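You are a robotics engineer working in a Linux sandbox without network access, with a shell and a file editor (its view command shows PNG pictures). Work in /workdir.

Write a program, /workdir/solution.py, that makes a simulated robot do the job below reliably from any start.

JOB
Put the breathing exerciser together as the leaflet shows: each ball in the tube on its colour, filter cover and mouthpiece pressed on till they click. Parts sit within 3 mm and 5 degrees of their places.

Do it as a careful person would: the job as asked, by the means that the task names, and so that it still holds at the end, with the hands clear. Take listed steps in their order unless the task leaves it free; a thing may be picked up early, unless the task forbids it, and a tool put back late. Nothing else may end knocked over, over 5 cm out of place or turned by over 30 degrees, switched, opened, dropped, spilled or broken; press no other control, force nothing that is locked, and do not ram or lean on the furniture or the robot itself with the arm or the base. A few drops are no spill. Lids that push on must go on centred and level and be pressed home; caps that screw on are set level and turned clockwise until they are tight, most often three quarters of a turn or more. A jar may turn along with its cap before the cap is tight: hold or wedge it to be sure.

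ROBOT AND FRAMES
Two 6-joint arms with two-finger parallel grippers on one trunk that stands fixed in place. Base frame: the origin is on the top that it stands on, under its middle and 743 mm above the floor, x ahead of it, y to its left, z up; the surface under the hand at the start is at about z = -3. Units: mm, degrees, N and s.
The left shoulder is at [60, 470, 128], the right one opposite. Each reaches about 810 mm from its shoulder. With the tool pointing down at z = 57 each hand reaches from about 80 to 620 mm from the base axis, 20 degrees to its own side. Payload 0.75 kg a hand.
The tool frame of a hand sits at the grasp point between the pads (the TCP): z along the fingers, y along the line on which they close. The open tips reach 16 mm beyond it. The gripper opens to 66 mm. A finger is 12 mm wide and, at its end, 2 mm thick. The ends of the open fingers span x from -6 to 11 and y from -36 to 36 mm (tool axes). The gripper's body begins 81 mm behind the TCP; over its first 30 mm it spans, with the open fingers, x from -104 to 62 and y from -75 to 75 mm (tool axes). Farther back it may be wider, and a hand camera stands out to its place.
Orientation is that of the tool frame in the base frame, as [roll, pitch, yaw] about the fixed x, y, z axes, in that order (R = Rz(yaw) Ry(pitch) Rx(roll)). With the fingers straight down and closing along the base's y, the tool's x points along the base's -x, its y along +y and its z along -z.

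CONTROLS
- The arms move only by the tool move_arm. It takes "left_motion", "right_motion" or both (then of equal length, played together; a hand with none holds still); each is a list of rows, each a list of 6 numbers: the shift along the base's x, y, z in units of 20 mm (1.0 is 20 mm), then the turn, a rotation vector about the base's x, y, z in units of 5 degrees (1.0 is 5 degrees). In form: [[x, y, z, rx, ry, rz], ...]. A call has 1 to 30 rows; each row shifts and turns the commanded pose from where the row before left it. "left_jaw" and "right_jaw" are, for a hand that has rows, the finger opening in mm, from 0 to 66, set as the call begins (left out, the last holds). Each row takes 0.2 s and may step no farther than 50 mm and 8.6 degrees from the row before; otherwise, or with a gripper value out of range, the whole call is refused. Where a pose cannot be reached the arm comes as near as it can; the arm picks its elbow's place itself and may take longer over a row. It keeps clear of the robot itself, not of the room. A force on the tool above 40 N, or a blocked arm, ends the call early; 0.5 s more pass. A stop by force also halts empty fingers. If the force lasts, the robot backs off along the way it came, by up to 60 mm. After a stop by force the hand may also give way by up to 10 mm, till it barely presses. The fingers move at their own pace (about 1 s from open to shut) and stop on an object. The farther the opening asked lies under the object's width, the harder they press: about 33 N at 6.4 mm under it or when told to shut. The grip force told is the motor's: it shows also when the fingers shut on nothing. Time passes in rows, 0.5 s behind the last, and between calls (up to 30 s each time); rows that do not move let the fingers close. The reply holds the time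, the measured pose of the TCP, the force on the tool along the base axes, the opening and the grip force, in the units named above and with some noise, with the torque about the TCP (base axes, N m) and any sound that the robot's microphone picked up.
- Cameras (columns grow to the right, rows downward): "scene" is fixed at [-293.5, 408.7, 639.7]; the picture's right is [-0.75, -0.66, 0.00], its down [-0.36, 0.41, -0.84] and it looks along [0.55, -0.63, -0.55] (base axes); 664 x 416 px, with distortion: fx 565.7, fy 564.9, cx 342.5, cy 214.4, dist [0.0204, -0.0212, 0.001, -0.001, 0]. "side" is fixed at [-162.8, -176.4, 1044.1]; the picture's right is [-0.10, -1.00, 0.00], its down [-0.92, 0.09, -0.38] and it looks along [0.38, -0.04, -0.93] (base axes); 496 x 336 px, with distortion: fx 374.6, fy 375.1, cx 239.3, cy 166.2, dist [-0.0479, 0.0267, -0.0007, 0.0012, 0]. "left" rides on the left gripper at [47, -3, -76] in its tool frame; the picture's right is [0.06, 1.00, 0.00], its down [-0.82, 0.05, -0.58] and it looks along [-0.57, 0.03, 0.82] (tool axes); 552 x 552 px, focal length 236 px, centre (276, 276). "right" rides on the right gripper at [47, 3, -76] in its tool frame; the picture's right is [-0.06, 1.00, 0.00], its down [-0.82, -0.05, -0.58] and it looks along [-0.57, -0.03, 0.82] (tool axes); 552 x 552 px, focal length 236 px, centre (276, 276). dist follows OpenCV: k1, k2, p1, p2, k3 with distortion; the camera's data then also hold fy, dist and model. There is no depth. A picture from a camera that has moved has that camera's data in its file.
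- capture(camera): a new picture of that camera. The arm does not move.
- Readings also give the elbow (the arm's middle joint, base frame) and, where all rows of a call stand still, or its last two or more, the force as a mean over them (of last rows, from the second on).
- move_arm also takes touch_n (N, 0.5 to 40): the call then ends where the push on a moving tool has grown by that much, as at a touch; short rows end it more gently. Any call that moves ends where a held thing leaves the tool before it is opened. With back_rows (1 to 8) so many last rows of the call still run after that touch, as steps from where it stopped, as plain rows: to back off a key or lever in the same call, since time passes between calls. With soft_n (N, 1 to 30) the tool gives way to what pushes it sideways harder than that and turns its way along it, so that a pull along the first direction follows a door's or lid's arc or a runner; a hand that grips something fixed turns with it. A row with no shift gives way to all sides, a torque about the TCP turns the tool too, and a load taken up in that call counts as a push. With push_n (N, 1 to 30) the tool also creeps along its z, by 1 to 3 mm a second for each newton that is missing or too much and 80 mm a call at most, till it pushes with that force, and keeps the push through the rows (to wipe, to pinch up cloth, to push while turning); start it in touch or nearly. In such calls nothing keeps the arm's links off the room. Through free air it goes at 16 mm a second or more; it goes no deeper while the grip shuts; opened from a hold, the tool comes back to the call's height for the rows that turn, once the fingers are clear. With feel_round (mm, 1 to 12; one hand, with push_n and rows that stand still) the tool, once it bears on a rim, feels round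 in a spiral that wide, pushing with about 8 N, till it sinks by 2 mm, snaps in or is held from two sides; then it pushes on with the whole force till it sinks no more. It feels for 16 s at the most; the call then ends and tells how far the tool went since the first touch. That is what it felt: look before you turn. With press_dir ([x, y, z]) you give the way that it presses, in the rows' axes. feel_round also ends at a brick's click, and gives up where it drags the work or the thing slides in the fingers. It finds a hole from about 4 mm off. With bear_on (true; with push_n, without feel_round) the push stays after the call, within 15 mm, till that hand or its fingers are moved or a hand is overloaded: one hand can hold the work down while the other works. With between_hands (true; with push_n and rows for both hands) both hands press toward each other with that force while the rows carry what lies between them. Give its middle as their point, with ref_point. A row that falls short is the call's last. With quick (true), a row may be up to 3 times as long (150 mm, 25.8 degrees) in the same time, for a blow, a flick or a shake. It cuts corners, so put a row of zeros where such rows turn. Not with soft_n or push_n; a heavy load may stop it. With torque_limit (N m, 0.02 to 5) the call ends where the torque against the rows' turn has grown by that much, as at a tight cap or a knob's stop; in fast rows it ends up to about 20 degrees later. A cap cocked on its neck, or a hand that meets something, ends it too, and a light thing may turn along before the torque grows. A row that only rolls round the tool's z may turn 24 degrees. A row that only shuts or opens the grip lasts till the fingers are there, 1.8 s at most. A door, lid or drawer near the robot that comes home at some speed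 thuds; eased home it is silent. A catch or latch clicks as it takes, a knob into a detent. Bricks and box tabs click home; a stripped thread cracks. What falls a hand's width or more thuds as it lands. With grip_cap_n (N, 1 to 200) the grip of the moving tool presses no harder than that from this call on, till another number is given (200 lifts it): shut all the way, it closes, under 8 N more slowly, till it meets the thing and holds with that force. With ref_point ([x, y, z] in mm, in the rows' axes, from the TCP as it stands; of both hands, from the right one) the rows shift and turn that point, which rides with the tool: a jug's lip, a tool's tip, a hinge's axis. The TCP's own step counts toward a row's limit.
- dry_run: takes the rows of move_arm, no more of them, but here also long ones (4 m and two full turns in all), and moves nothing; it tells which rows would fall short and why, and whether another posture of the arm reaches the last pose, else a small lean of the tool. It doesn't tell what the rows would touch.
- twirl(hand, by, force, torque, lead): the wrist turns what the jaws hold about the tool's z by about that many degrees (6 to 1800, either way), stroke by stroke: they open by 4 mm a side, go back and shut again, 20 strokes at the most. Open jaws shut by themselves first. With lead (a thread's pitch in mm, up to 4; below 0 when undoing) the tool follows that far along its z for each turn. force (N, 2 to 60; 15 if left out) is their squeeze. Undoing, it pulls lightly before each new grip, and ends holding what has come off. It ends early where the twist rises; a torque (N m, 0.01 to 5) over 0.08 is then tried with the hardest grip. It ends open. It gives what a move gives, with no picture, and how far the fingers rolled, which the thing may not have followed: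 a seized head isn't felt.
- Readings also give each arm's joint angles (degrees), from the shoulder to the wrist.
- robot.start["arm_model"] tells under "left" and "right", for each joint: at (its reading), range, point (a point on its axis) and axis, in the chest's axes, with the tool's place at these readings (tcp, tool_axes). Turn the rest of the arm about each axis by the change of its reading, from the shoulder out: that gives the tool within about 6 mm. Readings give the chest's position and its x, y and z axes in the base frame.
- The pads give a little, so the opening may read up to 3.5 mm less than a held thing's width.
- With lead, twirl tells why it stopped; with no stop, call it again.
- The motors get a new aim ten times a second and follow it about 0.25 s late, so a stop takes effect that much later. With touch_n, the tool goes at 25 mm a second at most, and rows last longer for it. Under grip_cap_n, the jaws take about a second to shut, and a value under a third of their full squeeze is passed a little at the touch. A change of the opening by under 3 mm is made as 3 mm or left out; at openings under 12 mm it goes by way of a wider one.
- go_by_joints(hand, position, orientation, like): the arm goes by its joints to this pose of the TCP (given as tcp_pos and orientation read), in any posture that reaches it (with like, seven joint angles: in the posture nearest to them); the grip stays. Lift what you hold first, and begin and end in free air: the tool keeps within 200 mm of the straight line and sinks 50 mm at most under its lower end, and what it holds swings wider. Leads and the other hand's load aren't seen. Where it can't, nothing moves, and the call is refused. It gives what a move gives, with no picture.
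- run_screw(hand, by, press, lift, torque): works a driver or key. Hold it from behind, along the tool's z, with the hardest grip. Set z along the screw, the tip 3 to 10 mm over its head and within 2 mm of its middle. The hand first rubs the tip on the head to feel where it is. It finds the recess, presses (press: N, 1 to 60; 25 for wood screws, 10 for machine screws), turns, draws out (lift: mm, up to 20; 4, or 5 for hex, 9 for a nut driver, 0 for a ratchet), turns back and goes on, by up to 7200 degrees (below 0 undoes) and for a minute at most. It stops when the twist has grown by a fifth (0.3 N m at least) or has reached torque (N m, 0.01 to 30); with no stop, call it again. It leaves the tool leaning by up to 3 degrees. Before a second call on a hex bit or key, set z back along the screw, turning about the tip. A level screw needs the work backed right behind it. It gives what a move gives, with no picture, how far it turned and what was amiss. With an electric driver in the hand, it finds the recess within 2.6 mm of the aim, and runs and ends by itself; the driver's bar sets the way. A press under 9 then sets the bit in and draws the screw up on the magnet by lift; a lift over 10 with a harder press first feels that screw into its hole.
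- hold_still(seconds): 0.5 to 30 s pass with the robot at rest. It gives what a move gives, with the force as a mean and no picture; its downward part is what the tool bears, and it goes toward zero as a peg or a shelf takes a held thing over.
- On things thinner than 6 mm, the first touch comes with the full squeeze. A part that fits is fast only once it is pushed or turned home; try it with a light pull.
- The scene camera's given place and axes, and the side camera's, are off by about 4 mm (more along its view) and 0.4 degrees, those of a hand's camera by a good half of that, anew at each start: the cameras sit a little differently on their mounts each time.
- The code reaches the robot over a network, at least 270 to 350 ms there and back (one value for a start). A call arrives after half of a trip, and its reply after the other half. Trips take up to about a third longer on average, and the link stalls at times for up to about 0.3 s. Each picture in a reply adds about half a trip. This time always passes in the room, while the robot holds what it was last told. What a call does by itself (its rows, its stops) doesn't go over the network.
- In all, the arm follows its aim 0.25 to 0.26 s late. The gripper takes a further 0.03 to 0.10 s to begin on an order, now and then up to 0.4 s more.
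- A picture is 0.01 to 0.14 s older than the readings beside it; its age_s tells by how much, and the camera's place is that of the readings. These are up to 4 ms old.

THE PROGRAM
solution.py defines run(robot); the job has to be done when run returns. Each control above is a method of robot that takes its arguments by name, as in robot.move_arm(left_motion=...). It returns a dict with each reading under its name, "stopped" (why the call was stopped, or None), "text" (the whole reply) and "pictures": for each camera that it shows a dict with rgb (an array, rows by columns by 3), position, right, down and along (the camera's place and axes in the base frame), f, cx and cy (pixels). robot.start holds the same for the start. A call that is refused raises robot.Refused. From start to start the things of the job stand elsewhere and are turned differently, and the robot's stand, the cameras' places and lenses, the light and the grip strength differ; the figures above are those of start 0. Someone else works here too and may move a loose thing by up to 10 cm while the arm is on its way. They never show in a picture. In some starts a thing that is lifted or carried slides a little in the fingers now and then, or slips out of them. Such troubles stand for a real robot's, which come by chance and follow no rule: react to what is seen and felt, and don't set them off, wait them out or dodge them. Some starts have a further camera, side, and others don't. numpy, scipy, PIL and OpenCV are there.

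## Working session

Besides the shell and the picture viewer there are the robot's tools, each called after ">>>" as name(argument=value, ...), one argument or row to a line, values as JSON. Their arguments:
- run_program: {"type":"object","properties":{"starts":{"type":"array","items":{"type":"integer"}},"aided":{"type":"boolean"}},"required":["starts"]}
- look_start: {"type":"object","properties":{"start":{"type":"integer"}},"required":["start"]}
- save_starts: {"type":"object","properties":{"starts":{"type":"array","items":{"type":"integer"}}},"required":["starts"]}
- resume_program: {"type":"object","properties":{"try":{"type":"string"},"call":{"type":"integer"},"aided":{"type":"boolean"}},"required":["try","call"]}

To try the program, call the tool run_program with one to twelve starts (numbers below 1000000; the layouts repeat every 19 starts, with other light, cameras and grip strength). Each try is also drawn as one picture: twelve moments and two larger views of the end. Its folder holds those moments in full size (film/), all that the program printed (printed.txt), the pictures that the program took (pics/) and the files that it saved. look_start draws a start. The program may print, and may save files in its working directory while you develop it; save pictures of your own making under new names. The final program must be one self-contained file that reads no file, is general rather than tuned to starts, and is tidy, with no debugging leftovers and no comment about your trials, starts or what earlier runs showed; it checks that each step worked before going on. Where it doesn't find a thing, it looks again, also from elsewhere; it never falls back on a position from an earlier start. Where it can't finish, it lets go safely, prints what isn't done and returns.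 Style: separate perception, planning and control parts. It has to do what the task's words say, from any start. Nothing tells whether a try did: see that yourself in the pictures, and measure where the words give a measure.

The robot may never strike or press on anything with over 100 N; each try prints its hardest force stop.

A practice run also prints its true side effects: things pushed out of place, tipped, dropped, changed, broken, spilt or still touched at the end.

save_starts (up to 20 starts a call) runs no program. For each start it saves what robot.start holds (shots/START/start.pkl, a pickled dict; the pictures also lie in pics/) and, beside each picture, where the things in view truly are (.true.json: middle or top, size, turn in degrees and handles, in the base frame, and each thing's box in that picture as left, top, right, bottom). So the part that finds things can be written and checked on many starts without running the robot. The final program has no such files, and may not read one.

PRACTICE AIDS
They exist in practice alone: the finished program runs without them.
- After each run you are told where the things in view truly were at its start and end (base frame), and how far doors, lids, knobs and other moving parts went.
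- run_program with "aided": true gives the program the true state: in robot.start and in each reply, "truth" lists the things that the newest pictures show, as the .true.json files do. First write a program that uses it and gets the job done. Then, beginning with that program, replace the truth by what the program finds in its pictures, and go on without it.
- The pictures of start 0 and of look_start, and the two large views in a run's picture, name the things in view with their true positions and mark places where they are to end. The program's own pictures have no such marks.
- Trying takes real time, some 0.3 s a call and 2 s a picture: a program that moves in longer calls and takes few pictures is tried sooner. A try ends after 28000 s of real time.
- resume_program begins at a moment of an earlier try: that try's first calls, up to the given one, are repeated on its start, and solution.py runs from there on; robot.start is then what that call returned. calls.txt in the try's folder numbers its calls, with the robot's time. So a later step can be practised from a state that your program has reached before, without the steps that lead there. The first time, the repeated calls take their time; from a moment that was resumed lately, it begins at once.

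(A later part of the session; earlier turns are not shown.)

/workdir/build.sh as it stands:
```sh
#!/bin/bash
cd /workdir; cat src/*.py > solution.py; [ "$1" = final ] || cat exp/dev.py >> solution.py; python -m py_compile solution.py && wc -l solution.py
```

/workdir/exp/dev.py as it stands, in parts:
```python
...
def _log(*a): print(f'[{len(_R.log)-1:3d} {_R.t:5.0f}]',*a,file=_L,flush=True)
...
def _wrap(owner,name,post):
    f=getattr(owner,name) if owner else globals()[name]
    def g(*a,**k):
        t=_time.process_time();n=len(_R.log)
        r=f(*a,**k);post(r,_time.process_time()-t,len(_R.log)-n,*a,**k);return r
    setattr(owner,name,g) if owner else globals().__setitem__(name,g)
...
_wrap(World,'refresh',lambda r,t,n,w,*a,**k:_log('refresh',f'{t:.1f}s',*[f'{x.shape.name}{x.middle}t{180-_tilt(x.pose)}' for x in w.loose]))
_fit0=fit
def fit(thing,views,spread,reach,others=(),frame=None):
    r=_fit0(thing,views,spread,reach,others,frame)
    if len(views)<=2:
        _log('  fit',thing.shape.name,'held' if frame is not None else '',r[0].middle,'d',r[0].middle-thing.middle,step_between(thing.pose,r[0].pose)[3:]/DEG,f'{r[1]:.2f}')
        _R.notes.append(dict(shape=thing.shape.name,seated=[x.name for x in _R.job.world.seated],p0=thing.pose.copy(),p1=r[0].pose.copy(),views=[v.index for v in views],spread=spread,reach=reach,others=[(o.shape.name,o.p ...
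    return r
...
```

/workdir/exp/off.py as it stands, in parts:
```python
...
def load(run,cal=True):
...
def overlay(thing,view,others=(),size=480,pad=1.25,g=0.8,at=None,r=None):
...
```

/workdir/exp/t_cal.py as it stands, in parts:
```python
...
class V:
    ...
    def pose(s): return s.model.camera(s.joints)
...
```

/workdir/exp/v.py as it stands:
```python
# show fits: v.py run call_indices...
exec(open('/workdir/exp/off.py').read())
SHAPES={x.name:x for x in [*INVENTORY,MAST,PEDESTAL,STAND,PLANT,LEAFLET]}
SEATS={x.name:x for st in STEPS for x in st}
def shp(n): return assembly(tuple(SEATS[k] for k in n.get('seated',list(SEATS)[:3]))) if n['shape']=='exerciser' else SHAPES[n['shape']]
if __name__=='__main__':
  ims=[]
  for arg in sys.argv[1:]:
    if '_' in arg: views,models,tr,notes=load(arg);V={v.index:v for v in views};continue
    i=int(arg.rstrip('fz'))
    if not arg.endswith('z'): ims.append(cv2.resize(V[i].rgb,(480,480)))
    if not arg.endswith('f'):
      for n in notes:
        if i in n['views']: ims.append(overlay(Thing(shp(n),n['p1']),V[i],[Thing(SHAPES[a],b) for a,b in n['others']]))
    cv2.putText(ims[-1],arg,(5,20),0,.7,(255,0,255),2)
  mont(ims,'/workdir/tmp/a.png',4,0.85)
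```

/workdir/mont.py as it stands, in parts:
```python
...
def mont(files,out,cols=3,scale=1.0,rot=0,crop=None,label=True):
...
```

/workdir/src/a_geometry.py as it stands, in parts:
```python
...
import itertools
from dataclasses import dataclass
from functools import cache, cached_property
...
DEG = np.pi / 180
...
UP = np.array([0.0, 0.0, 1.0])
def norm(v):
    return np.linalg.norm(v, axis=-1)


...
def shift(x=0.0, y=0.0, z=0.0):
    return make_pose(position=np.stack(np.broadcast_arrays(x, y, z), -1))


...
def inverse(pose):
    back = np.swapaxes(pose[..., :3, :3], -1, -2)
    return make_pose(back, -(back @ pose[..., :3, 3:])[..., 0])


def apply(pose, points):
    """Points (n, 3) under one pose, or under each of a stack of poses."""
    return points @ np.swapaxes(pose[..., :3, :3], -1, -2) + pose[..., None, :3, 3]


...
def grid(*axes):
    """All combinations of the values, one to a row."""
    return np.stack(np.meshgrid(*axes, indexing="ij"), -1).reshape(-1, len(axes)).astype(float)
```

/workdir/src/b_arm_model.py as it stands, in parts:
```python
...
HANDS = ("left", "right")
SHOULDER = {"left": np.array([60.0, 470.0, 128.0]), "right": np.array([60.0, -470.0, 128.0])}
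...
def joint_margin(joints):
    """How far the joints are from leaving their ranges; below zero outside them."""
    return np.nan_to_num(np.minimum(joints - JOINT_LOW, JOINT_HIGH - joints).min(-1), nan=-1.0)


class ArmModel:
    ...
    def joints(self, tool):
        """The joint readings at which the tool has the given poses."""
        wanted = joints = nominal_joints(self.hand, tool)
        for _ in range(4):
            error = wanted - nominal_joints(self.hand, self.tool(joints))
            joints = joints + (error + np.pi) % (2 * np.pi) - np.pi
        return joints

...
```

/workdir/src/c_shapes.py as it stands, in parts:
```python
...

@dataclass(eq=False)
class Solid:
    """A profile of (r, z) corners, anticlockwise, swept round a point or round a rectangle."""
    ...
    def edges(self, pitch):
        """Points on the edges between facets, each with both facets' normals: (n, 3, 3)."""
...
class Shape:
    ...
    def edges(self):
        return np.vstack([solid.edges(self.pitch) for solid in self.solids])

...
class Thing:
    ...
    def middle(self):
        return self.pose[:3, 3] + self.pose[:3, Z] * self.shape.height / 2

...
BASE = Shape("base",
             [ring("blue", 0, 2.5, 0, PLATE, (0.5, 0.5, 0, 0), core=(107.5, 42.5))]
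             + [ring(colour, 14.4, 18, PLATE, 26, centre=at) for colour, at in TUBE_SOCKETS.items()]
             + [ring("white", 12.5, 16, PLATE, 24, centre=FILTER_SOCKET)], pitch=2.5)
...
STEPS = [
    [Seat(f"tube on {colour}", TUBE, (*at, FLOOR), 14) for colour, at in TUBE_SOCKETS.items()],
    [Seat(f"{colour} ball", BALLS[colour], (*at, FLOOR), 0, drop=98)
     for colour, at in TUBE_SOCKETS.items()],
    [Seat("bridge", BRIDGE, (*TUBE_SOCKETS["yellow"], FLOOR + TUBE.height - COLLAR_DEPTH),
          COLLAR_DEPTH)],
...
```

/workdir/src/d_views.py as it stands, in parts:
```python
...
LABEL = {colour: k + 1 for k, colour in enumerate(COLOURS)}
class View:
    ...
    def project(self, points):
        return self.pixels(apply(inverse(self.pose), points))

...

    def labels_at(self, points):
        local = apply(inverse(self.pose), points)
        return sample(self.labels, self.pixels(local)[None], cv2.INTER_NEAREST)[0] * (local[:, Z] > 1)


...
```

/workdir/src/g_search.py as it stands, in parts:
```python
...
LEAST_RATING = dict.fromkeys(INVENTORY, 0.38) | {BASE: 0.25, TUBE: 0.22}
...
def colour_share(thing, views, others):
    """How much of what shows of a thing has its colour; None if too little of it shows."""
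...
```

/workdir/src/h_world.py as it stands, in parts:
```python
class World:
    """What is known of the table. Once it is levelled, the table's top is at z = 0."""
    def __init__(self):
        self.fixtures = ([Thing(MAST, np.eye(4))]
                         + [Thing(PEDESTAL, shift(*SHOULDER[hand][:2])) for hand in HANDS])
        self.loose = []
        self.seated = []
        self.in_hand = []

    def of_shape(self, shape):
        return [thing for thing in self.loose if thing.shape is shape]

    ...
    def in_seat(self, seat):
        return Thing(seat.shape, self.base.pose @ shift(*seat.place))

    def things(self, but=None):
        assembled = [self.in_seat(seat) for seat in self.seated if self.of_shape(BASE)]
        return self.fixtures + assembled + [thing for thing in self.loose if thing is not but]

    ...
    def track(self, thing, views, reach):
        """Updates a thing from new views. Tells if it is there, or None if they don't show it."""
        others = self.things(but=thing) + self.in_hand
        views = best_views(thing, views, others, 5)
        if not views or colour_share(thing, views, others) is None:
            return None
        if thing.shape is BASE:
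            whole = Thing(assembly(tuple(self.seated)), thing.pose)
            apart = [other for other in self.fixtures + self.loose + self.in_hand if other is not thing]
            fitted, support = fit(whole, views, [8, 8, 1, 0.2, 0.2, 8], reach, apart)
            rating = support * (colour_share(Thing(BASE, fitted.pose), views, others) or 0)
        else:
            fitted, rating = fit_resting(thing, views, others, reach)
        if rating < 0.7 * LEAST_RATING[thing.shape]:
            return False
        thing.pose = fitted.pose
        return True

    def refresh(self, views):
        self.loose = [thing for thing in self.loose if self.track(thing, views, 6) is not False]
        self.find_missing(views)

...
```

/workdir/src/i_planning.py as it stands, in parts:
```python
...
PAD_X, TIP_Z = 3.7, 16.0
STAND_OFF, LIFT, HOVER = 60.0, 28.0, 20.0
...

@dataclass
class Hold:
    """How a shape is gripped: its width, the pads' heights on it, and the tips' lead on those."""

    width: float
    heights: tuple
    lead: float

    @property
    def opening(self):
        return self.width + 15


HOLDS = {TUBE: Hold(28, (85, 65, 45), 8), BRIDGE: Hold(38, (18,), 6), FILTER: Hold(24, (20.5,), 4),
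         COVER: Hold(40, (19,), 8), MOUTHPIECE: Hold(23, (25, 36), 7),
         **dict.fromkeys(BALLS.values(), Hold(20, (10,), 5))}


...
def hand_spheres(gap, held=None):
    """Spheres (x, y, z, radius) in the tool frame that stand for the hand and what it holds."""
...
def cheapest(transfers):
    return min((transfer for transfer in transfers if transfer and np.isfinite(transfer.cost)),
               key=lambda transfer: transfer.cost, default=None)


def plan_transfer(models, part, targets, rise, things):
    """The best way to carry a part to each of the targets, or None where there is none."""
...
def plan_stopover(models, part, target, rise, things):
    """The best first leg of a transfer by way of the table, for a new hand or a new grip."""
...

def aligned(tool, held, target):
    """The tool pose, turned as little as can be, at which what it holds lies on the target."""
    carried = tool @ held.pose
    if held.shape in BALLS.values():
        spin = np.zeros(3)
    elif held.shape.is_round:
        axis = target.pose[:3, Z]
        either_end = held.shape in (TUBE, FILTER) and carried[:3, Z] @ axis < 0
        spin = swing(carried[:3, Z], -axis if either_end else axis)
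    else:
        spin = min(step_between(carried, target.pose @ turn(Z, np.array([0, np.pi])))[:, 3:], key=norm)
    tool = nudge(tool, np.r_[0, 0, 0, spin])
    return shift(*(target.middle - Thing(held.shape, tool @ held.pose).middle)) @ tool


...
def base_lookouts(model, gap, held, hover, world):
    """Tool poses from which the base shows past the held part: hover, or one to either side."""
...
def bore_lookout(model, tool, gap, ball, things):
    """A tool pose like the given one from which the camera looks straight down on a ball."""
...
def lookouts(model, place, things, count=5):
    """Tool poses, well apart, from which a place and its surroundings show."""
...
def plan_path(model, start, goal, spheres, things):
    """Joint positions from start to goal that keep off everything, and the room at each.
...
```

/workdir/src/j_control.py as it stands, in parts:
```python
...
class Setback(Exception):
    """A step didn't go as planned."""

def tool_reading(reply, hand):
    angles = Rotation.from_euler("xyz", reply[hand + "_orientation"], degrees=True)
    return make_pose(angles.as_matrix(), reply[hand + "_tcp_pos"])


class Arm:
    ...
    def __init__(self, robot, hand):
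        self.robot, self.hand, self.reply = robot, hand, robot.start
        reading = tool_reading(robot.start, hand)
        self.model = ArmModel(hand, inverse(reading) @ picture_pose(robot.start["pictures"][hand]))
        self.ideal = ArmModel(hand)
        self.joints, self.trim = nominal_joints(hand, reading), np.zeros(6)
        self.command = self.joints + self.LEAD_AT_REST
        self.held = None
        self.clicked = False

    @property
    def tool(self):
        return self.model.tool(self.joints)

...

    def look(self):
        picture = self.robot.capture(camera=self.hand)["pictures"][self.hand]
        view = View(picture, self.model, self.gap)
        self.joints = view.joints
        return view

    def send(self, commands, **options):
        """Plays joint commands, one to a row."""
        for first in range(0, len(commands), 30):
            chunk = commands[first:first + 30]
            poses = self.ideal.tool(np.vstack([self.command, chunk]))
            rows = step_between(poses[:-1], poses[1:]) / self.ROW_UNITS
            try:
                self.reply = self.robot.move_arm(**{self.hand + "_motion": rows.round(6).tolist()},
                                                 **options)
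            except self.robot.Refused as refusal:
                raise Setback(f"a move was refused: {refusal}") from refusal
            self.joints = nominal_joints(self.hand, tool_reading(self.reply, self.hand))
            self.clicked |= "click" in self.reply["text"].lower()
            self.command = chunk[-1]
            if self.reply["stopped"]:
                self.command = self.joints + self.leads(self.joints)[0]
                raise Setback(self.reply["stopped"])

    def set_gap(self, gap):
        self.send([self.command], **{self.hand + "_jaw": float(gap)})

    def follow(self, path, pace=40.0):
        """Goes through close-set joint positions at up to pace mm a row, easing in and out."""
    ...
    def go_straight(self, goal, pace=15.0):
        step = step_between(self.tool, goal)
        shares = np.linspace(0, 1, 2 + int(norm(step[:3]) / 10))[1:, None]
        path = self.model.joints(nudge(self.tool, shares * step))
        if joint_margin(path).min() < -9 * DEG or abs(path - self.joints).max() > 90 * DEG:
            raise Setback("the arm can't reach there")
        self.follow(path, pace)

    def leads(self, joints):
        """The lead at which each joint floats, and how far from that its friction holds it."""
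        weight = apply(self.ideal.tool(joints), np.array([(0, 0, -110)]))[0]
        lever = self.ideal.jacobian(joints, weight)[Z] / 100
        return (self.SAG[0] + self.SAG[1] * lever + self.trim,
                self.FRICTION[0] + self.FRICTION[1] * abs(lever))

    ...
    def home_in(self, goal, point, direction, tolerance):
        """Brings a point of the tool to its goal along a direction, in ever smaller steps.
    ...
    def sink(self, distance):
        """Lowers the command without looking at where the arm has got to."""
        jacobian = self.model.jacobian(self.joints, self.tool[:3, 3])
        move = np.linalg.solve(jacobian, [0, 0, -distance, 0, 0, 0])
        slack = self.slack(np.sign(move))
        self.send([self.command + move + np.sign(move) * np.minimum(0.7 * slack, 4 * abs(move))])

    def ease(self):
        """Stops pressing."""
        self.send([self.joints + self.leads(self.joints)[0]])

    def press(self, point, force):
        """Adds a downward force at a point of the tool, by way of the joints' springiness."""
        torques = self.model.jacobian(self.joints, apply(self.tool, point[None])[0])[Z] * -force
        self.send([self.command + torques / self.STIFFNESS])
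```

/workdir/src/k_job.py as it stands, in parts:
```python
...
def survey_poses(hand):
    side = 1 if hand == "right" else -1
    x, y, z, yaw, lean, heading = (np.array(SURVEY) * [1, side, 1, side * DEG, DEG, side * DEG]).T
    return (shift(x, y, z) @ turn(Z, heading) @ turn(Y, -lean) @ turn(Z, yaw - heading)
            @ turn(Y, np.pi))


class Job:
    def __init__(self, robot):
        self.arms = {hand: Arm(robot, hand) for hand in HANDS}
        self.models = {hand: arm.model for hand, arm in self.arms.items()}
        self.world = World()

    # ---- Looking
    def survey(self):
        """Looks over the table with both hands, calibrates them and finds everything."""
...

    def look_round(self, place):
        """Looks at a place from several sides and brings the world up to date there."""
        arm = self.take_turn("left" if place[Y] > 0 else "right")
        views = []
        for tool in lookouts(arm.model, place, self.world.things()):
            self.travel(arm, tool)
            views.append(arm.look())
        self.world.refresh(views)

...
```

```bash
cd /workdir && python - <<'E'
p='src/k_job.py';s=open(p).read()
a=s.index('    def look_round(')
s=s[:a]+'''    def look_from(self, arm, tools):
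        """Views from those of the tool poses that the arm can get to."""
        views = []
        for tool in tools:
            with suppress(NoWay):
                self.travel(arm, tool)
                views.append(arm.look())
        return views

    def look_round(self, place):
        """Views of a place from several sides."""
        hand = min(HANDS, key=lambda hand: norm(SHOULDER[hand] - place)
                   - 150 * (self.arms[hand] is self.working))
        return self.look_from(self.take_turn(hand),
                              lookouts(self.models[hand], place, self.world.things()))

    def look_everywhere(self):
        return [view for hand in HANDS
                for view in self.look_from(self.take_turn(hand), survey_poses(hand))]

    def locate(self, thing, views, reach):
        if not self.world.track(thing, views, reach):
            raise Setback(f"the {thing.shape.name} isn't where it was")

    def look_at_grip(self, arm):
        """Takes a view, and finds from it how the held part sits in the fingers."""
        view = arm.look()
        arm.held = part_in_fingers(arm.held, view)
        return view

    # ---- Moving

    def travel(self, arm, tool):
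        goal = arm.model.joints(tool)
        plan = joint_margin(goal) > -9 * DEG and plan_path(
            arm.model, arm.joints, goal, hand_spheres(arm.gap, arm.held), self.world.things())
        if not plan:
            raise NoWay("there is no free way")
        path, rooms = plan
        arm.follow(path, np.clip(1.1 * ndimage.minimum_filter1d(rooms, 7), 12, 40))

    def park(self, arm):
        waiting = survey_poses(arm.hand)[0]
        if norm(arm.tool[:3, 3] - waiting[:3, 3]) > 60:
            self.travel(arm, waiting)

    def take_turn(self, hand):
        """The arm of that hand, once the other one is out of its way."""
        if self.working is not self.arms[hand]:
            self.park(self.working)
            self.working = self.arms[hand]
        return self.working

    # ---- Handling parts

    def pick(self, arm, transfer):
        part, hold = transfer.part, HOLDS[transfer.part.shape]
        self.travel(arm, transfer.pick @ shift(z=-STAND_OFF))
        arm.set_gap(hold.opening)
        self.locate(part, [arm.look()], 10)
        arm.go_straight(aligned(transfer.pick, transfer.held, part) @ shift(z=-32))
        self.locate(part, [arm.look()], 4)
        grasp = aligned(transfer.pick, transfer.held, part)
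        arm.home_in(grasp, (PAD_X, 0, TIP_Z), grasp[:3, Z], 1.0)
        arm.set_gap(hold.width - 9)
        arm.held = transfer.held
        if not arm.grips:
            self.let_go(arm)
            raise Setback(f"the fingers missed the {part.shape.name}")
        self.world.loose.remove(part)
        arm.go_straight(shift(z=LIFT) @ arm.tool, pace=8)
        self.look_at_grip(arm)

    def let_go(self, arm):
        opening, arm.held = max(HOLDS[arm.held.shape].opening, arm.gap + 8), None
        arm.set_gap(min(opening, 66))
        arm.go_straight(arm.tool @ shift(z=-STAND_OFF), pace=10)

    def lower(self, arm, target):
        """Lowers the held part until it bears on something."""
        aim = arm.height_over(target)
        while arm.height_over(target) - aim < 1.8 and aim > -3:
            step = np.clip(0.4 * aim, 1.5, 3)
            arm.sink(step)
            aim -= step

    def set_down(self, arm, tool, target):
        self.travel(arm, shift(z=LIFT) @ aligned(tool, arm.held, target))
        self.look_at_grip(arm)
        arm.home_in(shift(z=2) @ aligned(tool, arm.held, target), arm.held.middle, -UP, 2.0)
        self.lower(arm, target)
        arm.ease()
        self.world.loose.append(target)
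        self.let_go(arm)

    def line_up(self, arm, tool, seat, offset):
        """Brings the held part to just above the mouth of its seat."""
        def above(height):
            return shift(*offset, height + seat.depth + seat.drop) @ aligned(
                tool, arm.held, self.world.in_seat(seat))

        views = []
        for lookout in base_lookouts(arm.model, arm.gap, arm.held, above(HOVER), self.world):
            self.travel(arm, lookout)
            views.append(self.look_at_grip(arm))
        self.locate(self.world.base, views, 6)
        if norm(arm.tool[:3, 3] - above(HOVER)[:3, 3]) > 12:
            self.travel(arm, above(HOVER))
        arm.go_straight(above(HOVER / 2), pace=8)
        self.look_at_grip(arm)
        arm.home_in(above(1.5), arm.held.pose[:3, 3], -UP, 1.5 if seat.drop else 0.6)

    def push_home(self, arm, seat):
        """Lowers the held part into its seat and presses it. Tells whether it got home."""
        home, arm.clicked = self.world.in_seat(seat), False
        self.lower(arm, home)
        for _ in range(8 if seat.clicks else 2):
            short = arm.height_over(home)
            if short > seat.depth - 4 or (arm.clicked if seat.clicks else short < 1.5):
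                break
            arm.press(arm.held.pose[:3, 3], 4)
        self.look_at_grip(arm)
        short = arm.height_over(home)
        arm.ease()
        return arm.clicked if seat.clicks else short < 3

    def install(self, arm, transfer, seat):
        for offset in ((0, 0), (0, 0), (2, 0), (-1, 1.7), (-1, -1.7)):
            self.line_up(arm, transfer.place, seat, offset)
            if seat.drop or self.push_home(arm, seat):
                self.world.seated.append(seat)
                self.let_go(arm)
                return self.confirm(arm, seat)
            rise = seat.depth + HOVER - arm.height_over(self.world.in_seat(seat))
            arm.go_straight(shift(z=rise) @ arm.tool, pace=5)
        raise Setback(f"the {seat.name} doesn't go home")

    def confirm(self, arm, seat):
        """Checks by sight that a part that was let go sits in its seat."""
        if seat.drop:
            tool = bore_lookout(arm.model, arm.tool, arm.gap, self.world.in_seat(seat),
                                self.world.things())
            views = [] if tool is None else self.look_from(arm, [tool])
            if views and shows_ball(self.world.in_seat(seat), views[0]):
                return
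        elif self.world.sits_home(seat, [arm.look()]):
            return
        print("unconfirmed", seat.name)

    def advance(self, seats):
        """Makes the easiest move toward filling one of the seats."""
        if not (self.world.of_shape(BASE) and any(self.world.of_shape(s.shape) for s in seats)):
            self.world.refresh(self.look_everywhere())
            return
        transfer, seat = plan_move(self.models, self.world, seats)
        if not transfer:
            raise Setback("there is no way to grip the " + seats[0].shape.name)
        arm = self.take_turn(transfer.hand)
        try:
            self.pick(arm, transfer)
            if seat:
                self.install(arm, transfer, seat)
            else:
                self.set_down(arm, transfer.place, transfer.target)
        except Setback as setback:
            print("setback", setback)
            trouble = apply(arm.tool, np.array([(0, 0, 50.0)]))[0]
            if arm.held:
                self.set_down(arm, transfer.pick, transfer.part)
            self.world.refresh(self.look_round(trouble))

    def assemble(self):
        self.survey()
        for step in STEPS:
            for _ in range(3 + 2 * len(step)):
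                seats = [seat for seat in step if seat not in self.world.seated]
                if not seats:
                    break
                self.advance(seats)
            else:
                break
        self.park(self.working)


def run(robot):
    Job(robot).assemble()
'''
s=s.replace('''        self.world = World()
''','''        self.working = self.arms["left"]
        self.world = World()
''')
open(p,'w').write(s)

p='src/i_planning.py';s=open(p).read()
s=s.replace('''def aligned(''','''def plan_move(models, world, seats):
    """The easiest transfer toward filling one of the seats, and the seat if it ends in one."""
    tasks = [(seat, part, Thing(seat.shape, shift(z=seat.drop) @ world.in_seat(seat).pose))
             for seat in seats for part in world.of_shape(seat.shape)]
    moves = {plan_transfer(models, part, [target], seat.depth + HOVER, world.things(but=part))[0]: seat
             for seat, part, target in tasks}
    for seat, part, target in tasks:
        if not cheapest(moves) or cheapest(moves).cost > 7 and seat is tasks[0][0]:
            moves[plan_stopover(models, part, target, seat.depth + HOVER, world.things(but=part))] = None
    return cheapest(moves), moves.get(cheapest(moves))


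def aligned(''').replace('''@dataclass
class Transfer''','''@dataclass(eq=False)
class Transfer''')
open(p,'w').write(s)

p='src/j_control.py';s=open(p).read()
s=s.replace('''def tool_reading''','''class NoWay(Setback):
    """The arm can't get to a pose, and hasn't moved."""


def tool_reading''').replace('''raise Setback("the arm can't reach there")''','''raise NoWay("the arm can't reach there")''')
s=s.replace('''    def look(self):''','''    @property
    def grips(self):
        """Whether the fingers stand as far apart as the held part is wide."""
        return -4.5 < self.gap - HOLDS[self.held.shape].width < 7

    def height_over(self, target):
        return apply(self.tool, self.held.middle[None])[0, Z] - target.middle[Z]

    def look(self):''')
s=s.replace('''                self.command = self.joints + self.leads(self.joints)[0]
                raise Setback(self.reply["stopped"])
''','''                self.command = self.joints
            if self.held and not self.grips:
                name, self.held = self.held.shape.name, None
                raise Setback(f"the {name} slipped out")
            if self.reply["stopped"]:
                raise Setback(self.reply["stopped"])
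''')
open(p,'w').write(s)

p='src/h_world.py';s=open(p).read()
s=s.replace("        self.in_hand = []\n","").replace(" + self.in_hand","")
s=s.replace('''    def refresh(self''','''    def sits_home(self, seat, views):
        """Whether the views show the part of a filled seat in its place."""
        self.track(self.base, views, 4)
        home = self.in_seat(seat)
        others = [other for other in self.things() if norm(other.middle - home.middle) > 12]
        seen, support = fit(home, views, [2, 2, 3, 3, 3, 1], 4, others)
        rating = support * (colour_share(seen, views, others) or 0)
        return rating > 0.7 * LEAST_RATING[seat.shape] and norm(seen.middle - home.middle) < 4

    def refresh(self''')
s=s.rstrip()+'''


def part_in_fingers(held, view):
    """A held part's pose in the tool frame as the view shows it. The view learns what it hides."""
    tool = view.model.tool(view.joints)
    expected = Thing(held.shape, tool @ held.pose)
    pads = tool @ shift(PAD_X, 0, TIP_Z - HOLDS[held.shape].lead)
    near, near_support = fit(expected, [view], [2, 0.3, 2, 1, 3, 1], 4, frame=pads)
    far, far_support = fit(expected, [view], [6, 0.3, 6, 1, 12, 1], 12, frame=pads)
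    seen = max((0.4, expected), (near_support, near), (far_support - 0.05, far),
               key=lambda pair: pair[0])[1]
    view.blank_out(seen)
    return Thing(held.shape, inverse(tool) @ seen.pose)


def shows_ball(ball, view):
    """Whether a view down a tube shows the ball at its foot."""
    span = np.linspace(-5, 5, 7)
    return np.mean(view.labels_at(ball.middle + grid(span, span, [5])) == LABEL[ball.shape.colour]) > 0.3


'''
open(p,'w').write(s)

p='src/d_views.py';s=open(p).read()
s=s.replace('''    def labels_at(''','''    def blank_out(self, thing):
        """Marks what a thing covers of the picture as hidden."""
        outline = cv2.convexHull(np.int32(self.project(apply(thing.pose, thing.shape.edges[:, 0]))))
        for layer in (self.labels, self.clear):
            cv2.fillConvexPoly(layer, outline, 0)
            cv2.polylines(layer, [outline], True, 0, 5)

    def labels_at(''')
open(p,'w').write(s)
p='src/a_geometry.py';s=open(p).read()
s=s.replace('from dataclasses','from contextlib import suppress\nfrom dataclasses')
open(p,'w').write(s)
p='exp/dev.py';s=open(p).read()
s=s.replace("_fit0=fit","""_wrap(Job,'push_home',lambda r,t,n,j,arm,seat:_log('  PUSH',seat.name,r,f'short {arm.height_over(j.world.in_seat(seat)):.1f}'))
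_wrap(World,'sits_home',lambda r,t,n,w,seat,v:_log('  HOME',seat.name,r))
_wrap(None,'shows_ball',lambda r,t,n,b,v:_log('  BALL',r,np.bincount(v.labels_at(b.middle+grid(np.linspace(-5,5,7),np.linspace(-5,5,7),[5])))))
_fit0=fit""")
open(p,'w').write(s)
E
./build.sh
```

```text
1882 solution.py
```

>>> run_program(
  starts=[1,2],
  aided=true,
)

```text
start 1: the program ran to its end; ended at 546 s after 363 calls; force stops 1, the hardest at 46 N; side effects: breath base is still touched; breath cover is still touched; picture: runs/010_start1/film.png
truly, at the start (base frame, mm): exerciser base middle [254.0, -63.0, 11.0], turned -19.0 degrees; clear tube middle [254.0, 370.0, 48.0], turned -140.0 degrees; red ball middle [232.0, 156.0, 8.0], turned -46.0 degrees; clear tube middle [306.0, 283.0, 48.0], turned -60.0 degrees; yellow ball middle [372.0, 71.0, 8.0], turned 158.0 degrees; clear tube middle [230.0, 262.0, 48.0], turned 172.0 degrees; green ball middle [410.0, 14.0, 8.0], turned 54.0 degrees; top bridge middle [466.0, -92.0, 9.0], turned -145.0 degrees; filter middle [390.0, -223.0, 10.0], turned 136.0 degrees; filter cover middle [256.0, -257.0, 20.0], turned 135.0 degrees; mouthpiece middle [317.0, -362.0, 11.0], turned 61.0 degrees; drying board middle [471.0, 295.0, 9.0], turned -93.0 degrees; exerciser leaflet middle [657.0, 36.0, 130.0], turned -93.0 degrees
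truly, at the end (base frame, mm): exerciser base middle [280.0, -131.0, 11.0], turned -68.0 degrees; clear tube middle [276.0, -100.0, 60.0], turned -174.0 degrees; red ball middle [259.0, -58.0, 20.0], turned -89.0 degrees; clear tube middle [259.0, -59.0, 60.0], turned 171.0 degrees; yellow ball middle [276.0, -99.0, 20.0], turned 119.0 degrees; clear tube middle [293.0, -142.0, 60.0], turned 128.0 degrees; green ball middle [293.0, -140.0, 20.0], turned -59.0 degrees; top bridge middle [276.0, -100.0, 111.0], turned 112.0 degrees; filter cover middle [316.0, -200.0, 32.0], turned 138.0 degrees; mouthpiece middle [317.0, -362.0, 11.0], turned 61.0 degrees; drying board middle [471.0, 295.0, 9.0], turned -93.0 degrees; exerciser leaflet middle [657.0, 36.0, 130.0], turned -93.0 degrees
unconfirmed tube on yellow
setback the filter cover isn't where it was
setback the base isn't where it was
 line 1724, in set_down
    arm.home_in(shift(z=2) @ aligned(tool, arm.held, target), arm.held.middle, -UP, 2.0)
    ~~~~~~~~~~~^^^^^^^^^^^^^^^^^^^^^^^^^^^^^^^^^^^^^^^^^^^^^^^^^^^^^^^^^^^^^^^^^^^^^^^^^
  File "solution.py", line 1843, in g
    r=f(*a,**k);post(r,_time.process_time()-t,len(_R.log)-n,*a,**k);return r
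  File "solution.py", line 1560, in home_in
    self.send([self.command + drive])
    ~~~~~~~~~^^^^^^^^^^^^^^^^^^^^^^^^
  File "solution.py", line 1474, in send
    raise Setback(self.reply["stopped"])
<run_path>.Setback: stopped in row 1 (right hand): the force on the tool passed its limit at 46 N (the readings are from after the stop); the commanded pose is now the measured one

start 2: the program ran to its end; ended at 527 s after 365 calls; force stops 1, the hardest at 40 N; side effects: breath cover is still touched; picture: runs/010_start2/film.png
truly, at the start (base frame, mm): exerciser base middle [301.0, -96.0, 6.0], turned 13.0 degrees; clear tube middle [338.0, 198.0, 43.0], turned -110.0 degrees; red ball middle [360.0, 348.0, 3.0], turned 20.0 degrees; clear tube middle [237.0, 34.0, 43.0], turned -87.0 degrees; yellow ball middle [614.0, 270.0, 3.0], turned 97.0 degrees; clear tube middle [466.0, 0.0, 43.0], turned 154.0 degrees; green ball middle [360.0, 50.0, 3.0], turned -119.0 degrees; top bridge middle [311.0, -469.0, 4.0], turned -40.0 degrees; filter middle [526.0, -312.0, 5.0], turned -144.0 degrees; filter cover middle [380.0, -272.0, 15.0], turned 7.0 degrees; mouthpiece middle [593.0, -333.0, 7.0], turned 119.0 degrees; drying board middle [450.0, 179.0, 4.0], turned -87.0 degrees; exerciser leaflet middle [667.0, -64.0, 126.0], turned -86.0 degrees
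truly, at the end (base frame, mm): exerciser base middle [307.0, -301.0, 6.0], turned 14.0 degrees; clear tube middle [232.0, -311.0, 55.0], turned -148.0 degrees; red ball middle [231.0, -312.0, 15.0], turned -41.0 degrees; clear tube middle [320.0, -289.0, 55.0], turned -101.0 degrees; yellow ball middle [275.0, -301.0, 15.0], turned 20.0 degrees; clear tube middle [276.0, -300.0, 55.0], turned 119.0 degrees; green ball middle [319.0, -290.0, 15.0], turned -164.0 degrees; top bridge middle [276.0, -300.0, 106.0], turned 14.0 degrees; filter middle [380.0, -273.0, 17.0], turned 32.0 degrees; filter cover middle [380.0, -274.0, 28.0], turned 13.0 degrees; mouthpiece middle [593.0, -333.0, 7.0], turned 119.0 degrees; exerciser leaflet middle [667.0, -64.0, 126.0], turned -86.0 degrees; pot of basil middle [632.0, 480.0, 118.0], turned -75.0 degrees
unconfirmed red ball
unconfirmed yellow ball
setback a move was refused: row 1 steps farther than a row can; nothing moved
 line 1724, in set_down
    arm.home_in(shift(z=2) @ aligned(tool, arm.held, target), arm.held.middle, -UP, 2.0)
    ~~~~~~~~~~~^^^^^^^^^^^^^^^^^^^^^^^^^^^^^^^^^^^^^^^^^^^^^^^^^^^^^^^^^^^^^^^^^^^^^^^^^
  File "solution.py", line 1843, in g
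    r=f(*a,**k);post(r,_time.process_time()-t,len(_R.log)-n,*a,**k);return r
  File "solution.py", line 1560, in home_in
    self.send([self.command + drive])
    ~~~~~~~~~^^^^^^^^^^^^^^^^^^^^^^^^
  File "solution.py", line 1474, in send
    raise Setback(self.reply["stopped"])
<run_path>.Setback: stopped in row 1 (right hand): the force on the tool passed its limit at 40 N (the readings are from after the stop); the commanded pose is now the measured one
```

```bash
cd /workdir && sed -n '/PICK bridge/,$p' runs/010_start1/dev.txt | cut -c1-150 | head -90; echo; sed -n '/PICK filter cover/,$p' runs/010_start2/dev.txt | cut -c1-150 | head -40; grep -h BALL runs/010_start?/dev.txt
```

```text
[226   364] PICK bridge right cost 1.1 [462.1 -87.2  10.5] -> [224.4 -43.7 107.9] tilt 10 10 held [ 6.8  0.  27.7]
[227   368]   travel right [454.9 -92.1  87. ] err [ 1.   0.2 -2.  -0.4 -0.   0.3] 0.0s
[228   369]   gap 53 53.3 0.0
[229   369]   fit bridge  [462.6 -87.1  10.8] d [0.5 0.1 0.3] [-0.   0.   0.1] 0.85
[231   371]   fit bridge  [462.4 -87.2  10.6] d [-0.2 -0.1 -0.2] [ 0.  -0.1 -0. ] 0.85
[238   379]   home_in 7 [-0.9 -0.1 -0.2 -0.1  0.   0.1]
[239   381]   gap 29 36.7 28.0
[241   383]   fit bridge held [462.9 -86.2  38. ] d [ 1.7  1.  -0.7] [-0.1 -0.7 -0.1] 0.91
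[241   383]   fit bridge held [463.  -86.1  38. ] d [ 1.8  1.1 -0.7] [-0.1 -0.7 -0.1] 0.91
[242   386]   travel right [ 224.8 -174.9  173.2] err [ 1.   1.1 -1.6 -0.2  0.3  0.4] 0.0s
[243   386]   fit bridge held [ 225.3 -174.6  152.9] d [ 0.4 -0.  -0.1] [0.5 0.  0. ] 0.93
[243   386]   fit bridge held [ 225.3 -174.6  152.9] d [ 0.4 -0.  -0.2] [0.6 0.  0. ] 0.93
[244   389]   travel right [232.  -19.9 162.6] err [-0.1 -0.2 -0.8 -0.2 -0.1  0. ] 0.0s
[245   389]   fit bridge held [232.4 -19.9 143.4] d [ 0.2 -0.   0. ] [ 0.4 -0.1  0. ] 0.92
[245   389]   fit bridge held [232.4 -19.9 143.4] d [ 0.2 -0.   0. ] [ 0.5 -0.1  0. ] 0.91
[245   389]   fit exerciser  [249.1 -58.9  55.2] d [-1.4  1.2  0.4] [-0.2 -0.2  0. ] 0.68
[246   391]   travel right [222.3 -42.  160.5] err [ 0.4  1.1 -0.9  0.1  0.2 -0.3] 0.0s
[248   392]   fit bridge held [222.3 -42.4 133. ] d [-0.3  0.1 -0. ] [-0.1  0.  -0. ] 0.93
[248   392]   fit bridge held [222.3 -42.4 133. ] d [-0.3  0.1 -0. ] [-0.  0. -0.] 0.93
[252   397]   home_in 4 [ 0.4  0.1 -0.8 -0.1 -0.2  0. ]
[253   398]     sink/press 3.0 [223.8 -43.  107.9] F [0.5 1.8 1.1] gap 36.7
[254   399]     sink/press 3.0 [223.8 -43.  104.9] F [-0.4  2.1  1.9] gap 36.7
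[255   400]     sink/press 3.0 [223.9 -43.1 102.6] F [0.4 1.3 1.7] gap 36.7
[256   401]     sink/press 2.3 [224.6 -43.  100.1] F [0.4 0.2 2.4] gap 36.7
[257   402]     sink/press 1.5 [225.4 -43.1  99.8] F [0.9 2.4 6.2] gap 36.7
[258   403]     sink/press 1.5 [225.8 -42.9  99.6] F [0.  0.7 8. ] gap 36.7
[259   404]     sink/press 4 [225.9 -43.   99.6] F [ 0.4  2.5 14.7] gap 36.7
[260   406]     sink/press 4 [225.9 -43.1  99.7] F [-1.1 -2.  15.6] gap 36.7
[261   406]   fit bridge held [225.5 -43.  110.6] d [ 0. -0. -0.] [ 0.   0.6 -0.1] 0.90
[261   406]   fit bridge held [225.6 -43.1 110.5] d [ 0.1 -0.  -0.1] [-0.1  0.6 -0.1] 0.89
[262   407]   PUSH bridge True short 2.2
[263   408]   gap 53 52.9 0.2
[265   411]   fit exerciser  [250.3 -59.3  58.5] d [ 1.2 -0.3 -0.6] [ 0.1 -0.1  0. ] 0.78
[265   411]   fit bridge  [224.1 -42.5 109.3] d [0.2 0.3 1.7] [ 0.1 -0.5  0.5] 0.68
[265   411]   HOME bridge True
[265   411] PICK filter right cost 1.8 [ 389.1 -218.4   11.6] -> [327.3 -74.9  20.8] tilt 10 10 held [ 7.3  0.  32.2]
[266   415]   travel right [ 381.4 -223.1   91.6] err [-0.   0.5 -0.7 -0.2 -0.3 -0.3] 0.0s
[267   416]   gap 39 38.9 0.1
[268   416]   fit filter  [ 388.9 -218.5   11.3] d [-0.2 -0.1 -0.3] [ 0.1 -0.1  3. ] 0.91
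[270   418]   fit filter  [ 389.  -218.5   11. ] d [ 0.1 -0.  -0.3] [ 0.1 -0.2  4.8] 0.90
[273   422]   home_in 3 [-0.4 -1.   1.2 -0.1 -0.1 -0.2]
[274   424]   gap 15 22.3 27.6
[276   425]   fit filter held [ 390.7 -218.3   39. ] d [ 1.5  0.7 -0.5] [ 0.9 -1.6 -0.1] 0.91
[276   425]   fit filter held [ 390.7 -218.3   39. ] d [ 1.5  0.7 -0.5] [ 0.9 -1.7 -0.1] 0.91
[277   430]   travel right [326.6 -74.8  76.3] err [-0.3  1.  -0.7  0.1 -0.2  0.1] 0.0s
[278   430]   fit filter held [327.3 -74.   54.1] d [ 0.2 -0.1  0.3] [-0.1 -0.  -0.1] 0.93
[278   430]   fit filter held [327.4 -74.   54.2] d [ 0.2 -0.1  0.4] [-0.1 -0.  -0.1] 0.93
[278   430]   fit exerciser  [249.2 -58.5  59. ] d [-1.1  0.8  0.5] [ 0.   0.2 -0.1] 0.62
[280   432]   fit filter held [326.2 -74.4  44.2] d [ 0.1 -0.1  0.1] [ 0.  -0.1 -0. ] 0.87
[280   432]   fit filter held [326.2 -74.4  44.2] d [ 0.1 -0.1  0.1] [-0.  -0.1 -0. ] 0.86
[287   440]   home_in 7 [ 0.6 -0.2  0.1 -0.1 -0.1  0.1]
[288   441]     sink/press 3.0 [325.9 -73.4  22.9] F [0.1 1.2 2. ] gap 22.3
[289   442]     sink/press 3.0 [326.1 -73.8  20.2] F [1.3 1.1 2.1] gap 22.3
[290   443]     sink/press 3.0 [325.5 -75.1  13.7] F [-0.3 -3.2  1. ] gap 22.3
[291   444]     sink/press 2.7 [325.1 -74.9  12.1] F [-0.3 -1.2  4.1] gap 22.3
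[292   446]     sink/press 1.6 [325.1 -74.6  12. ] F [1.7 0.5 9.6] gap 22.3
[293   447]     sink/press 1.5 [325.3 -74.6  11.9] F [ 0.9 -1.5 10.9] gap 22.3
[294   448]     sink/press 4 [325.8 -74.5  11.7] F [ 1.9  1.1 16.1] gap 22.3
[295   449]     sink/press 4 [325.8 -74.4  11.8] F [-1.7 -3.3 16.7] gap 22.3
[296   449]   fit filter held [325.9 -75.   23.5] d [-0.3  0.  -0.1] [0.2 1.3 0. ] 0.74
[296   449]   fit filter held [325.9 -75.   23.5] d [-0.3  0.  -0.1] [0.3 1.3 0.1] 0.74
[297   450]   PUSH filter True short 2.5
[298   451]   gap 39 38.5 0.1
[300   454]   fit exerciser  [250.4 -59.6  59.5] d [ 1.2 -1.1  0.5] [-0.   0.2 -0.1] 0.57
[300   454]   fit filter  [325.9 -74.5  22.8] d [-1.2  1.   1.5] [ 1.1  1.3 -0.1] 0.83
[300   454]   HOME filter True
[300   454] PICK filter cover right cost 1.8 [ 255.5 -253.6   22. ] -> [327.1 -75.5  31.3] tilt 20 20 held [10.2  0.  25.9]
[301   460]   travel right [ 236.1 -249.    84.1] err [ 0.2  1.5 -2.3 -0.3  0.2  0.1] 0.0s
[302   462]   gap 55 54.4 0.0
[303   462]   fit filter cover  [ 253.7 -253.2   22. ] d [-1.8  0.4 -0. ] [-0.   0.  -0.9] 0.12
[303   462] SETBACK the filter cover isn't where it was
[304   465]   travel right [ 277.5 -229.4  187.7] err [ 0.2  0.5 -0.5 -0.2 -0.3  0.1] 0.0s
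[306   469]   travel right [ 159.8 -380.4  221.6] err [-0.   1.9 -1.5 -0.1  0.3  0.1] 0.0s
[308   472]   travel right [ 404.7 -372.4  190.7] err [-0.3 -4.6 -0.8  0.7  0.1 -0.4] 0.0s
[310   478]   travel right [  49.8 -227.   193.3] err [ 0.9  1.  -2.4 -0.2 -0.3 -0.1] 0.0s
[312   482]   travel right [ 212.4 -294.5  330.1] err [-0.6  1.  -0.8  0.2 -0.1  0.3] 0.0s
[313   482]   fit filter cover  [  80.8 -257.2   22.6] d [2.8 3.8 0.6] [ 0.   0.  -0.1] 0.11
[313   482] refresh 2.9s base[248.9 -60.5  14.1]t0 drying board[460.  297.5  13.2]t0 mouthpiece[ 317.9 -358.7   12.6]t94 filter cover[ 313.1 -196.7   
[313   482] PICK filter cover right cost 1.8 [ 313.1 -196.7   21.7] -> [325.8 -76.2  32.9] tilt 20 20 held [10.2  0.  25.9]
[314   489]   travel right [ 313.9 -216.7   83.8] err [ 0.7  1.9 -1.7 -0.4  0.  -0.2] 0.0s
[315   490]   gap 55 54.4 0.0
[316   490]   fit filter cover  [ 313.5 -196.3   22.1] d [0.4 0.4 0.5] [ 0.1  0.2 -0.8] 0.79
[318   492]   fit filter cover  [ 313.1 -196.2   22.2] d [-0.4  0.1  0. ] [ 0.1  0.1 -1.7] 0.80
[321   495]   home_in 3 [-0.1  0.4  0.3  0.3 -0.4  0.1]
[322   497]   gap 31 37.8 27.9
[324   499]   fit filter cover held [ 312.3 -196.8   48.6] d [ 0.2 -0.   1.2] [ 0.3  0.1 -0.1] 0.83
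[324   499]   fit filter cover held [ 312.3 -196.8   48.6] d [ 0.2 -0.   1.2] [ 0.2  0.1 -0.1] 0.84
[325   502]   travel right [338.5 -54.8  84. ] err [ 2.4 -0.4  0.2 -0.1 -0.2 -0.2] 0.1s
[326   502]   fit filter cover held [341.7 -55.6  79.2] d [ 0.  -0.1 -0. ] [-0.4  0.  -0. ] 0.84
[326   502]   fit filter cover held [341.7 -55.6  79.2] d [-0.  -0.1 -0. ] [-0.4  0.  -0. ] 0.84

[323   474] PICK filter cover right cost 1.9 [ 390.2 -271.6   22.6] -> [382.5 -70.6  31.1] tilt 20 20 held [-2.8 -0.  25.9]
[324   482]   travel right [ 413.2 -285.1   82.3] err [-0.8 -1.3 -0.1 -0.1  0.3  0.2] 0.0s
[325   483]   gap 55 55.4 0.2
[326   483]   fit filter cover  [ 390.2 -271.8   21.9] d [-0.  -0.3 -0.7] [-0.  -0.1 -0. ] 0.66
[328   485]   fit filter cover  [ 389.9 -272.2   21.7] d [-0.3 -0.4 -0.2] [0.  0.  0.2] 0.71
[332   490]   home_in 4 [ 0.2 -0.1  0.2 -0.1 -0.  -0.1]
[333   491]   gap 31 38.5 32.3
[335   493]   fit filter cover held [ 390.  -271.7   48.5] d [ 0.6 -0.2  0.6] [-0.2 -0.2 -0. ] 0.70
[335   493]   fit filter cover held [ 390.  -271.7   48.6] d [ 0.6 -0.2  0.6] [-0.1 -0.2  0. ] 0.71
[336   496]   travel right [387.2 -73.7  77.8] err [-0.9 -0.4  0.2  0.1  0.  -0.1] 0.1s
[337   496]   fit filter cover held [381.  -70.7  75.6] d [-0.1 -0.1  0.3] [0.1 0.1 0. ] 0.67
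[337   496]   fit filter cover held [381.  -70.6  75.6] d [-0.1 -0.   0.3] [0.1 0.1 0. ] 0.67
[337   496]   fit exerciser  [309.6 -95.8  59.1] d [ 1.3  0.  -0. ] [-0.1  0.1  0.1] 0.71
[339   498]   fit filter cover held [384.1 -70.5  64.3] d [-0.   0.1 -0. ] [ 0.1  0.1 -0. ] 0.67
[339   498]   fit filter cover held [384.1 -70.5  64.3] d [-0.   0.1 -0. ] [ 0.1  0.1 -0. ] 0.67
[341   501]   home_in 2 [ 0.   0.6  0.1 -0.2  0.3  0.1]
[342   502]     sink/press 3.0 [384.  -70.2  32.9] F [0.6 0.8 2.4] gap 38.5
[343   503]     sink/press 3.0 [383.8 -70.4  29.5] F [0.5 0.7 1. ] gap 38.5
[344   504]     sink/press 3.0 [384.1 -70.   26.7] F [0.7 0.7 1.5] gap 38.5
[345   505]     sink/press 3.0 [384.  -70.2  23.8] F [1.2 0.6 2.4] gap 38.5
[346   506]     sink/press 3.0 [383.9 -70.7  21. ] F [0.7 1.2 1.7] gap 38.5
[347   507]     sink/press 3.0 [383.9 -70.9  17.6] F [0.9 0.3 1.5] gap 38.5
[348   508]     sink/press 3.0 [384.3 -70.6  15. ] F [0.4 0.3 2. ] gap 38.5
[349   509]     sink/press 1.9 [384.1 -70.7  13.6] F [0.3 0.5 3.3] gap 38.5
[350   510]     sink/press 4 [384.3 -70.7  13.2] F [ 1.9  1.  11.2] gap 38.5
[351   511]     sink/press 4 [384.3 -70.7  13.2] F [ 1.2  0.3 13.1] gap 38.5
[352   512]   TEXT ['heard: snap']
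[352   512]     sink/press 4 [384.  -71.1  12.2] F [ 0.7 -0.5 18.2] gap 38.5
[353   513]     sink/press 4 [384.  -71.1  12.2] F [-1.4 -2.4 21.1] gap 38.5
[354   514]     sink/press 4 [384.  -71.2  11.8] F [ 2.1 -0.8 24.4] gap 38.4
[355   515]     sink/press 4 [384.3 -71.4   9.6] F [-0.1  0.6 25. ] gap 38.5
[356   516]     sink/press 4 [384.  -71.4   8.8] F [-0.4 -0.5 28.2] gap 38.2
[357   517]     sink/press 4 [384.1 -71.1   7.5] F [ 1.9  0.2 31.3] gap 38.1
[358   517]   fit filter cover held [383.8 -71.1  34.6] d [ 0.  -0.1  4.9] [ 0.1 -0.7  0.1] 0.69
[358   517]   fit filter cover held [383.8 -71.1  34.7] d [ 0.  -0.1  4.9] [ 0.1 -0.7  0.1] 0.69
[358   517] SETBACK a move was refused: row 1 steps farther than a row can; nothing moved
[359   522]   travel right [ 394.7 -275.    47.2] err [ 1.  -0.5  0.9 -0.1  0.2 -1.1] 0.2s
[360   522]   fit filter cover held [ 389.3 -272.2   49.6] d [-1.   0.5 -0.5] [-2.  -5.3  0.1] 0.73
[360   522]   fit filter cover held [ 389.3 -272.2   49.6] d [-1.   0.5 -0.5] [-2.1 -5.3  0.1] 0.73
[364   527]   TEXT ['stops so far: 1, the hardest at 40 N', 'stopped in row 1 (right hand): the force on the tool passed its limit at 40 N (the readin
[178   287]   BALL True [ 0  0  0  0  0  0  0 49]
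[200   321]   BALL True [ 0  0  0  0  0  0  0  0  0 49]
[225   359]   BALL True [ 0  1  0  0  0  0  0  0 48]
[166   272]   BALL True [ 0  0  0  0  0  0  0  0  0 49]
```

```bash
cd /workdir && cat exp/t_dim3.py; grep -h "fit exerc" runs/010_start1/dev.txt | cut -c1-110; cat > exp/t_x.py <<'E'
__name__='x'
exec(open('/workdir/exp/v.py').read())
views,models,tr,notes=load('010_start1');V={v.index:v for v in views};ims=[]
N=[n for n in notes if n['shape']=='exerciser']
for n,at in ((N[0],(-100,35,10)),(N[0],(-90,-35,10)),(N[0],(-75,8,20)),(N[1],(-100,-35,10)),(N[11],(85,8,15)),(N[12],(85,8,15))):
    v=V[n['views'][0]];t=Thing(shp(n),n['p1']);P=apply(t.pose,np.array([at]))[0]
    ims.append(overlay(t,v,size=540,at=P,r=32*236/norm(P-v.pose[:3,3])))
mont(ims,'/workdir/tmp/a.png',3,1)
E
python exp/t_x.py
```

```text
__name__='x';exec(open('/workdir/exp/t_dim2.py').read())
views,models,tr=loadold('004_start1','003_start1')
T={t['name']+str(int(t['centre'][1])):true_thing(t) for t in tr};ims=[]
def cov(p): sh,b,ni,no,nb,r=p;return Shape('c',[ring('white',0,r,0,sh,(0,b,0,0)),ring('white',ni,no,sh,44,(0,nb,0,0))])
def mou(p): ci,ch,br,cb,bi=p;return Shape('m',[Solid('purple',[(14.5,0),(14.5,ch),(br,ch),(br,50),(bi,50),(ci,cb),(ci+cb,0)])])
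def tub(p): return Shape('t',[ring('clear',p[0],p[1],0,100)])
def bri(p): return Shape('b',[ring("blue",0,2,p[0],22,(p[1],p[1],0,0),core=(p[2]-2,p[3]-2))]+[ring('blue',14.5,18,0,p[0],centre=(x,0)) for x in(-45,0,45)],2.0)
def fil(p): return Shape('f',[ring('dark',0,p[0],0,p[1])])
for n,idx,bu,p0 in [('filter cover-257',[1,2,3,4],cov,[28,1.5,4.5,7.5,1,20]),('filter-223',[12,13,14,15],fil,[12,24]),('top bridge-92',[23,24,25,26],bri,[12,.6,66,19]),('mouthpiece-362',[12,34,14,35,36,37],mou,[8,6,11.5,2,8]),('clear tube283',[59,60,61],tub,[12,14])]:
    vs=[views[i] for i in idx];th=Thing(bu(p0),T[n].pose);th,sup=fit(th,vs,[10,10,4,1,1,5],14)
    p,po,sup,sd=dimfit(bu,p0,[(th.pose,vs)],5);th=Thing(bu(p),po[0]);print(n,p,sd,sup,th.pose[:3,3],th.pose[:3,2]*57.3)
    ims+=[overlay(th,views[i],pad=1.1) for i in (idx[-3],idx[-1])]
mont(ims,'/workdir/tmp/a.png',4,1)
[ 60   136]   fit exerciser  [251.  -62.6  11.7] d [-0.3 -1.3 -1.4] [-0.4 -0.3  0.1] 0.68
[ 75   152]   fit exerciser  [251.3 -62.5  11.7] d [ 0.3  0.1 -0. ] [-0.3 -0.1  0. ] 0.66
[ 92   170]   fit exerciser  [251.1 -62.1  54.4] d [ 0.  -0.1 -0.3] [-0.3 -0.  -0.1] 0.67
[105   191]   fit exerciser  [250.5 -61.5  54.6] d [-0.6  0.5  0.2] [ 0.4 -0.1  0.1] 0.77
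[121   209]   fit exerciser  [250.1 -60.5  54.3] d [-0.4  1.  -0.3] [0.6 0.1 0.3] 0.77
[136   234]   fit exerciser  [250.2 -60.3  55.1] d [0.1 0.2 0.8] [ 0.1  0.2 -0. ] 0.69
[157   257]   fit exerciser  [250.7 -60.3  55. ] d [ 0.5 -0.  -0.2] [ 0.2  0.2 -0.2] 0.85
[170   276]   fit exerciser  [250.9 -60.8  54.6] d [ 0.3 -0.5 -0.3] [-0.2 -0.1 -0. ] 0.73
[192   311]   fit exerciser  [249.9 -59.1  54.5] d [-1.   1.7 -0.2] [-0.2 -0.1 -0.1] 0.84
[216   346]   fit exerciser  [250.5 -60.1  54.7] d [ 0.6 -1.   0.3] [0.3 0.2 0.1] 0.77
[245   389]   fit exerciser  [249.1 -58.9  55.2] d [-1.4  1.2  0.4] [-0.2 -0.2  0. ] 0.68
[265   411]   fit exerciser  [250.3 -59.3  58.5] d [ 1.2 -0.3 -0.6] [ 0.1 -0.1  0. ] 0.78
[278   430]   fit exerciser  [249.2 -58.5  59. ] d [-1.1  0.8  0.5] [ 0.   0.2 -0.1] 0.62
[300   454]   fit exerciser  [250.4 -59.6  59.5] d [ 1.2 -1.1  0.5] [-0.   0.2 -0.1] 0.57
[328   505]   fit exerciser  [248.7 -58.8  61.1] d [-0.4  1.9 -0.1] [-0.3  0.3 -0.4] 0.50
[357   538]   fit exerciser  [249.2 -61.6  60.7] d [ 0.5 -2.8 -0.4] [-0.1  0.2 -0.5] 0.23
```

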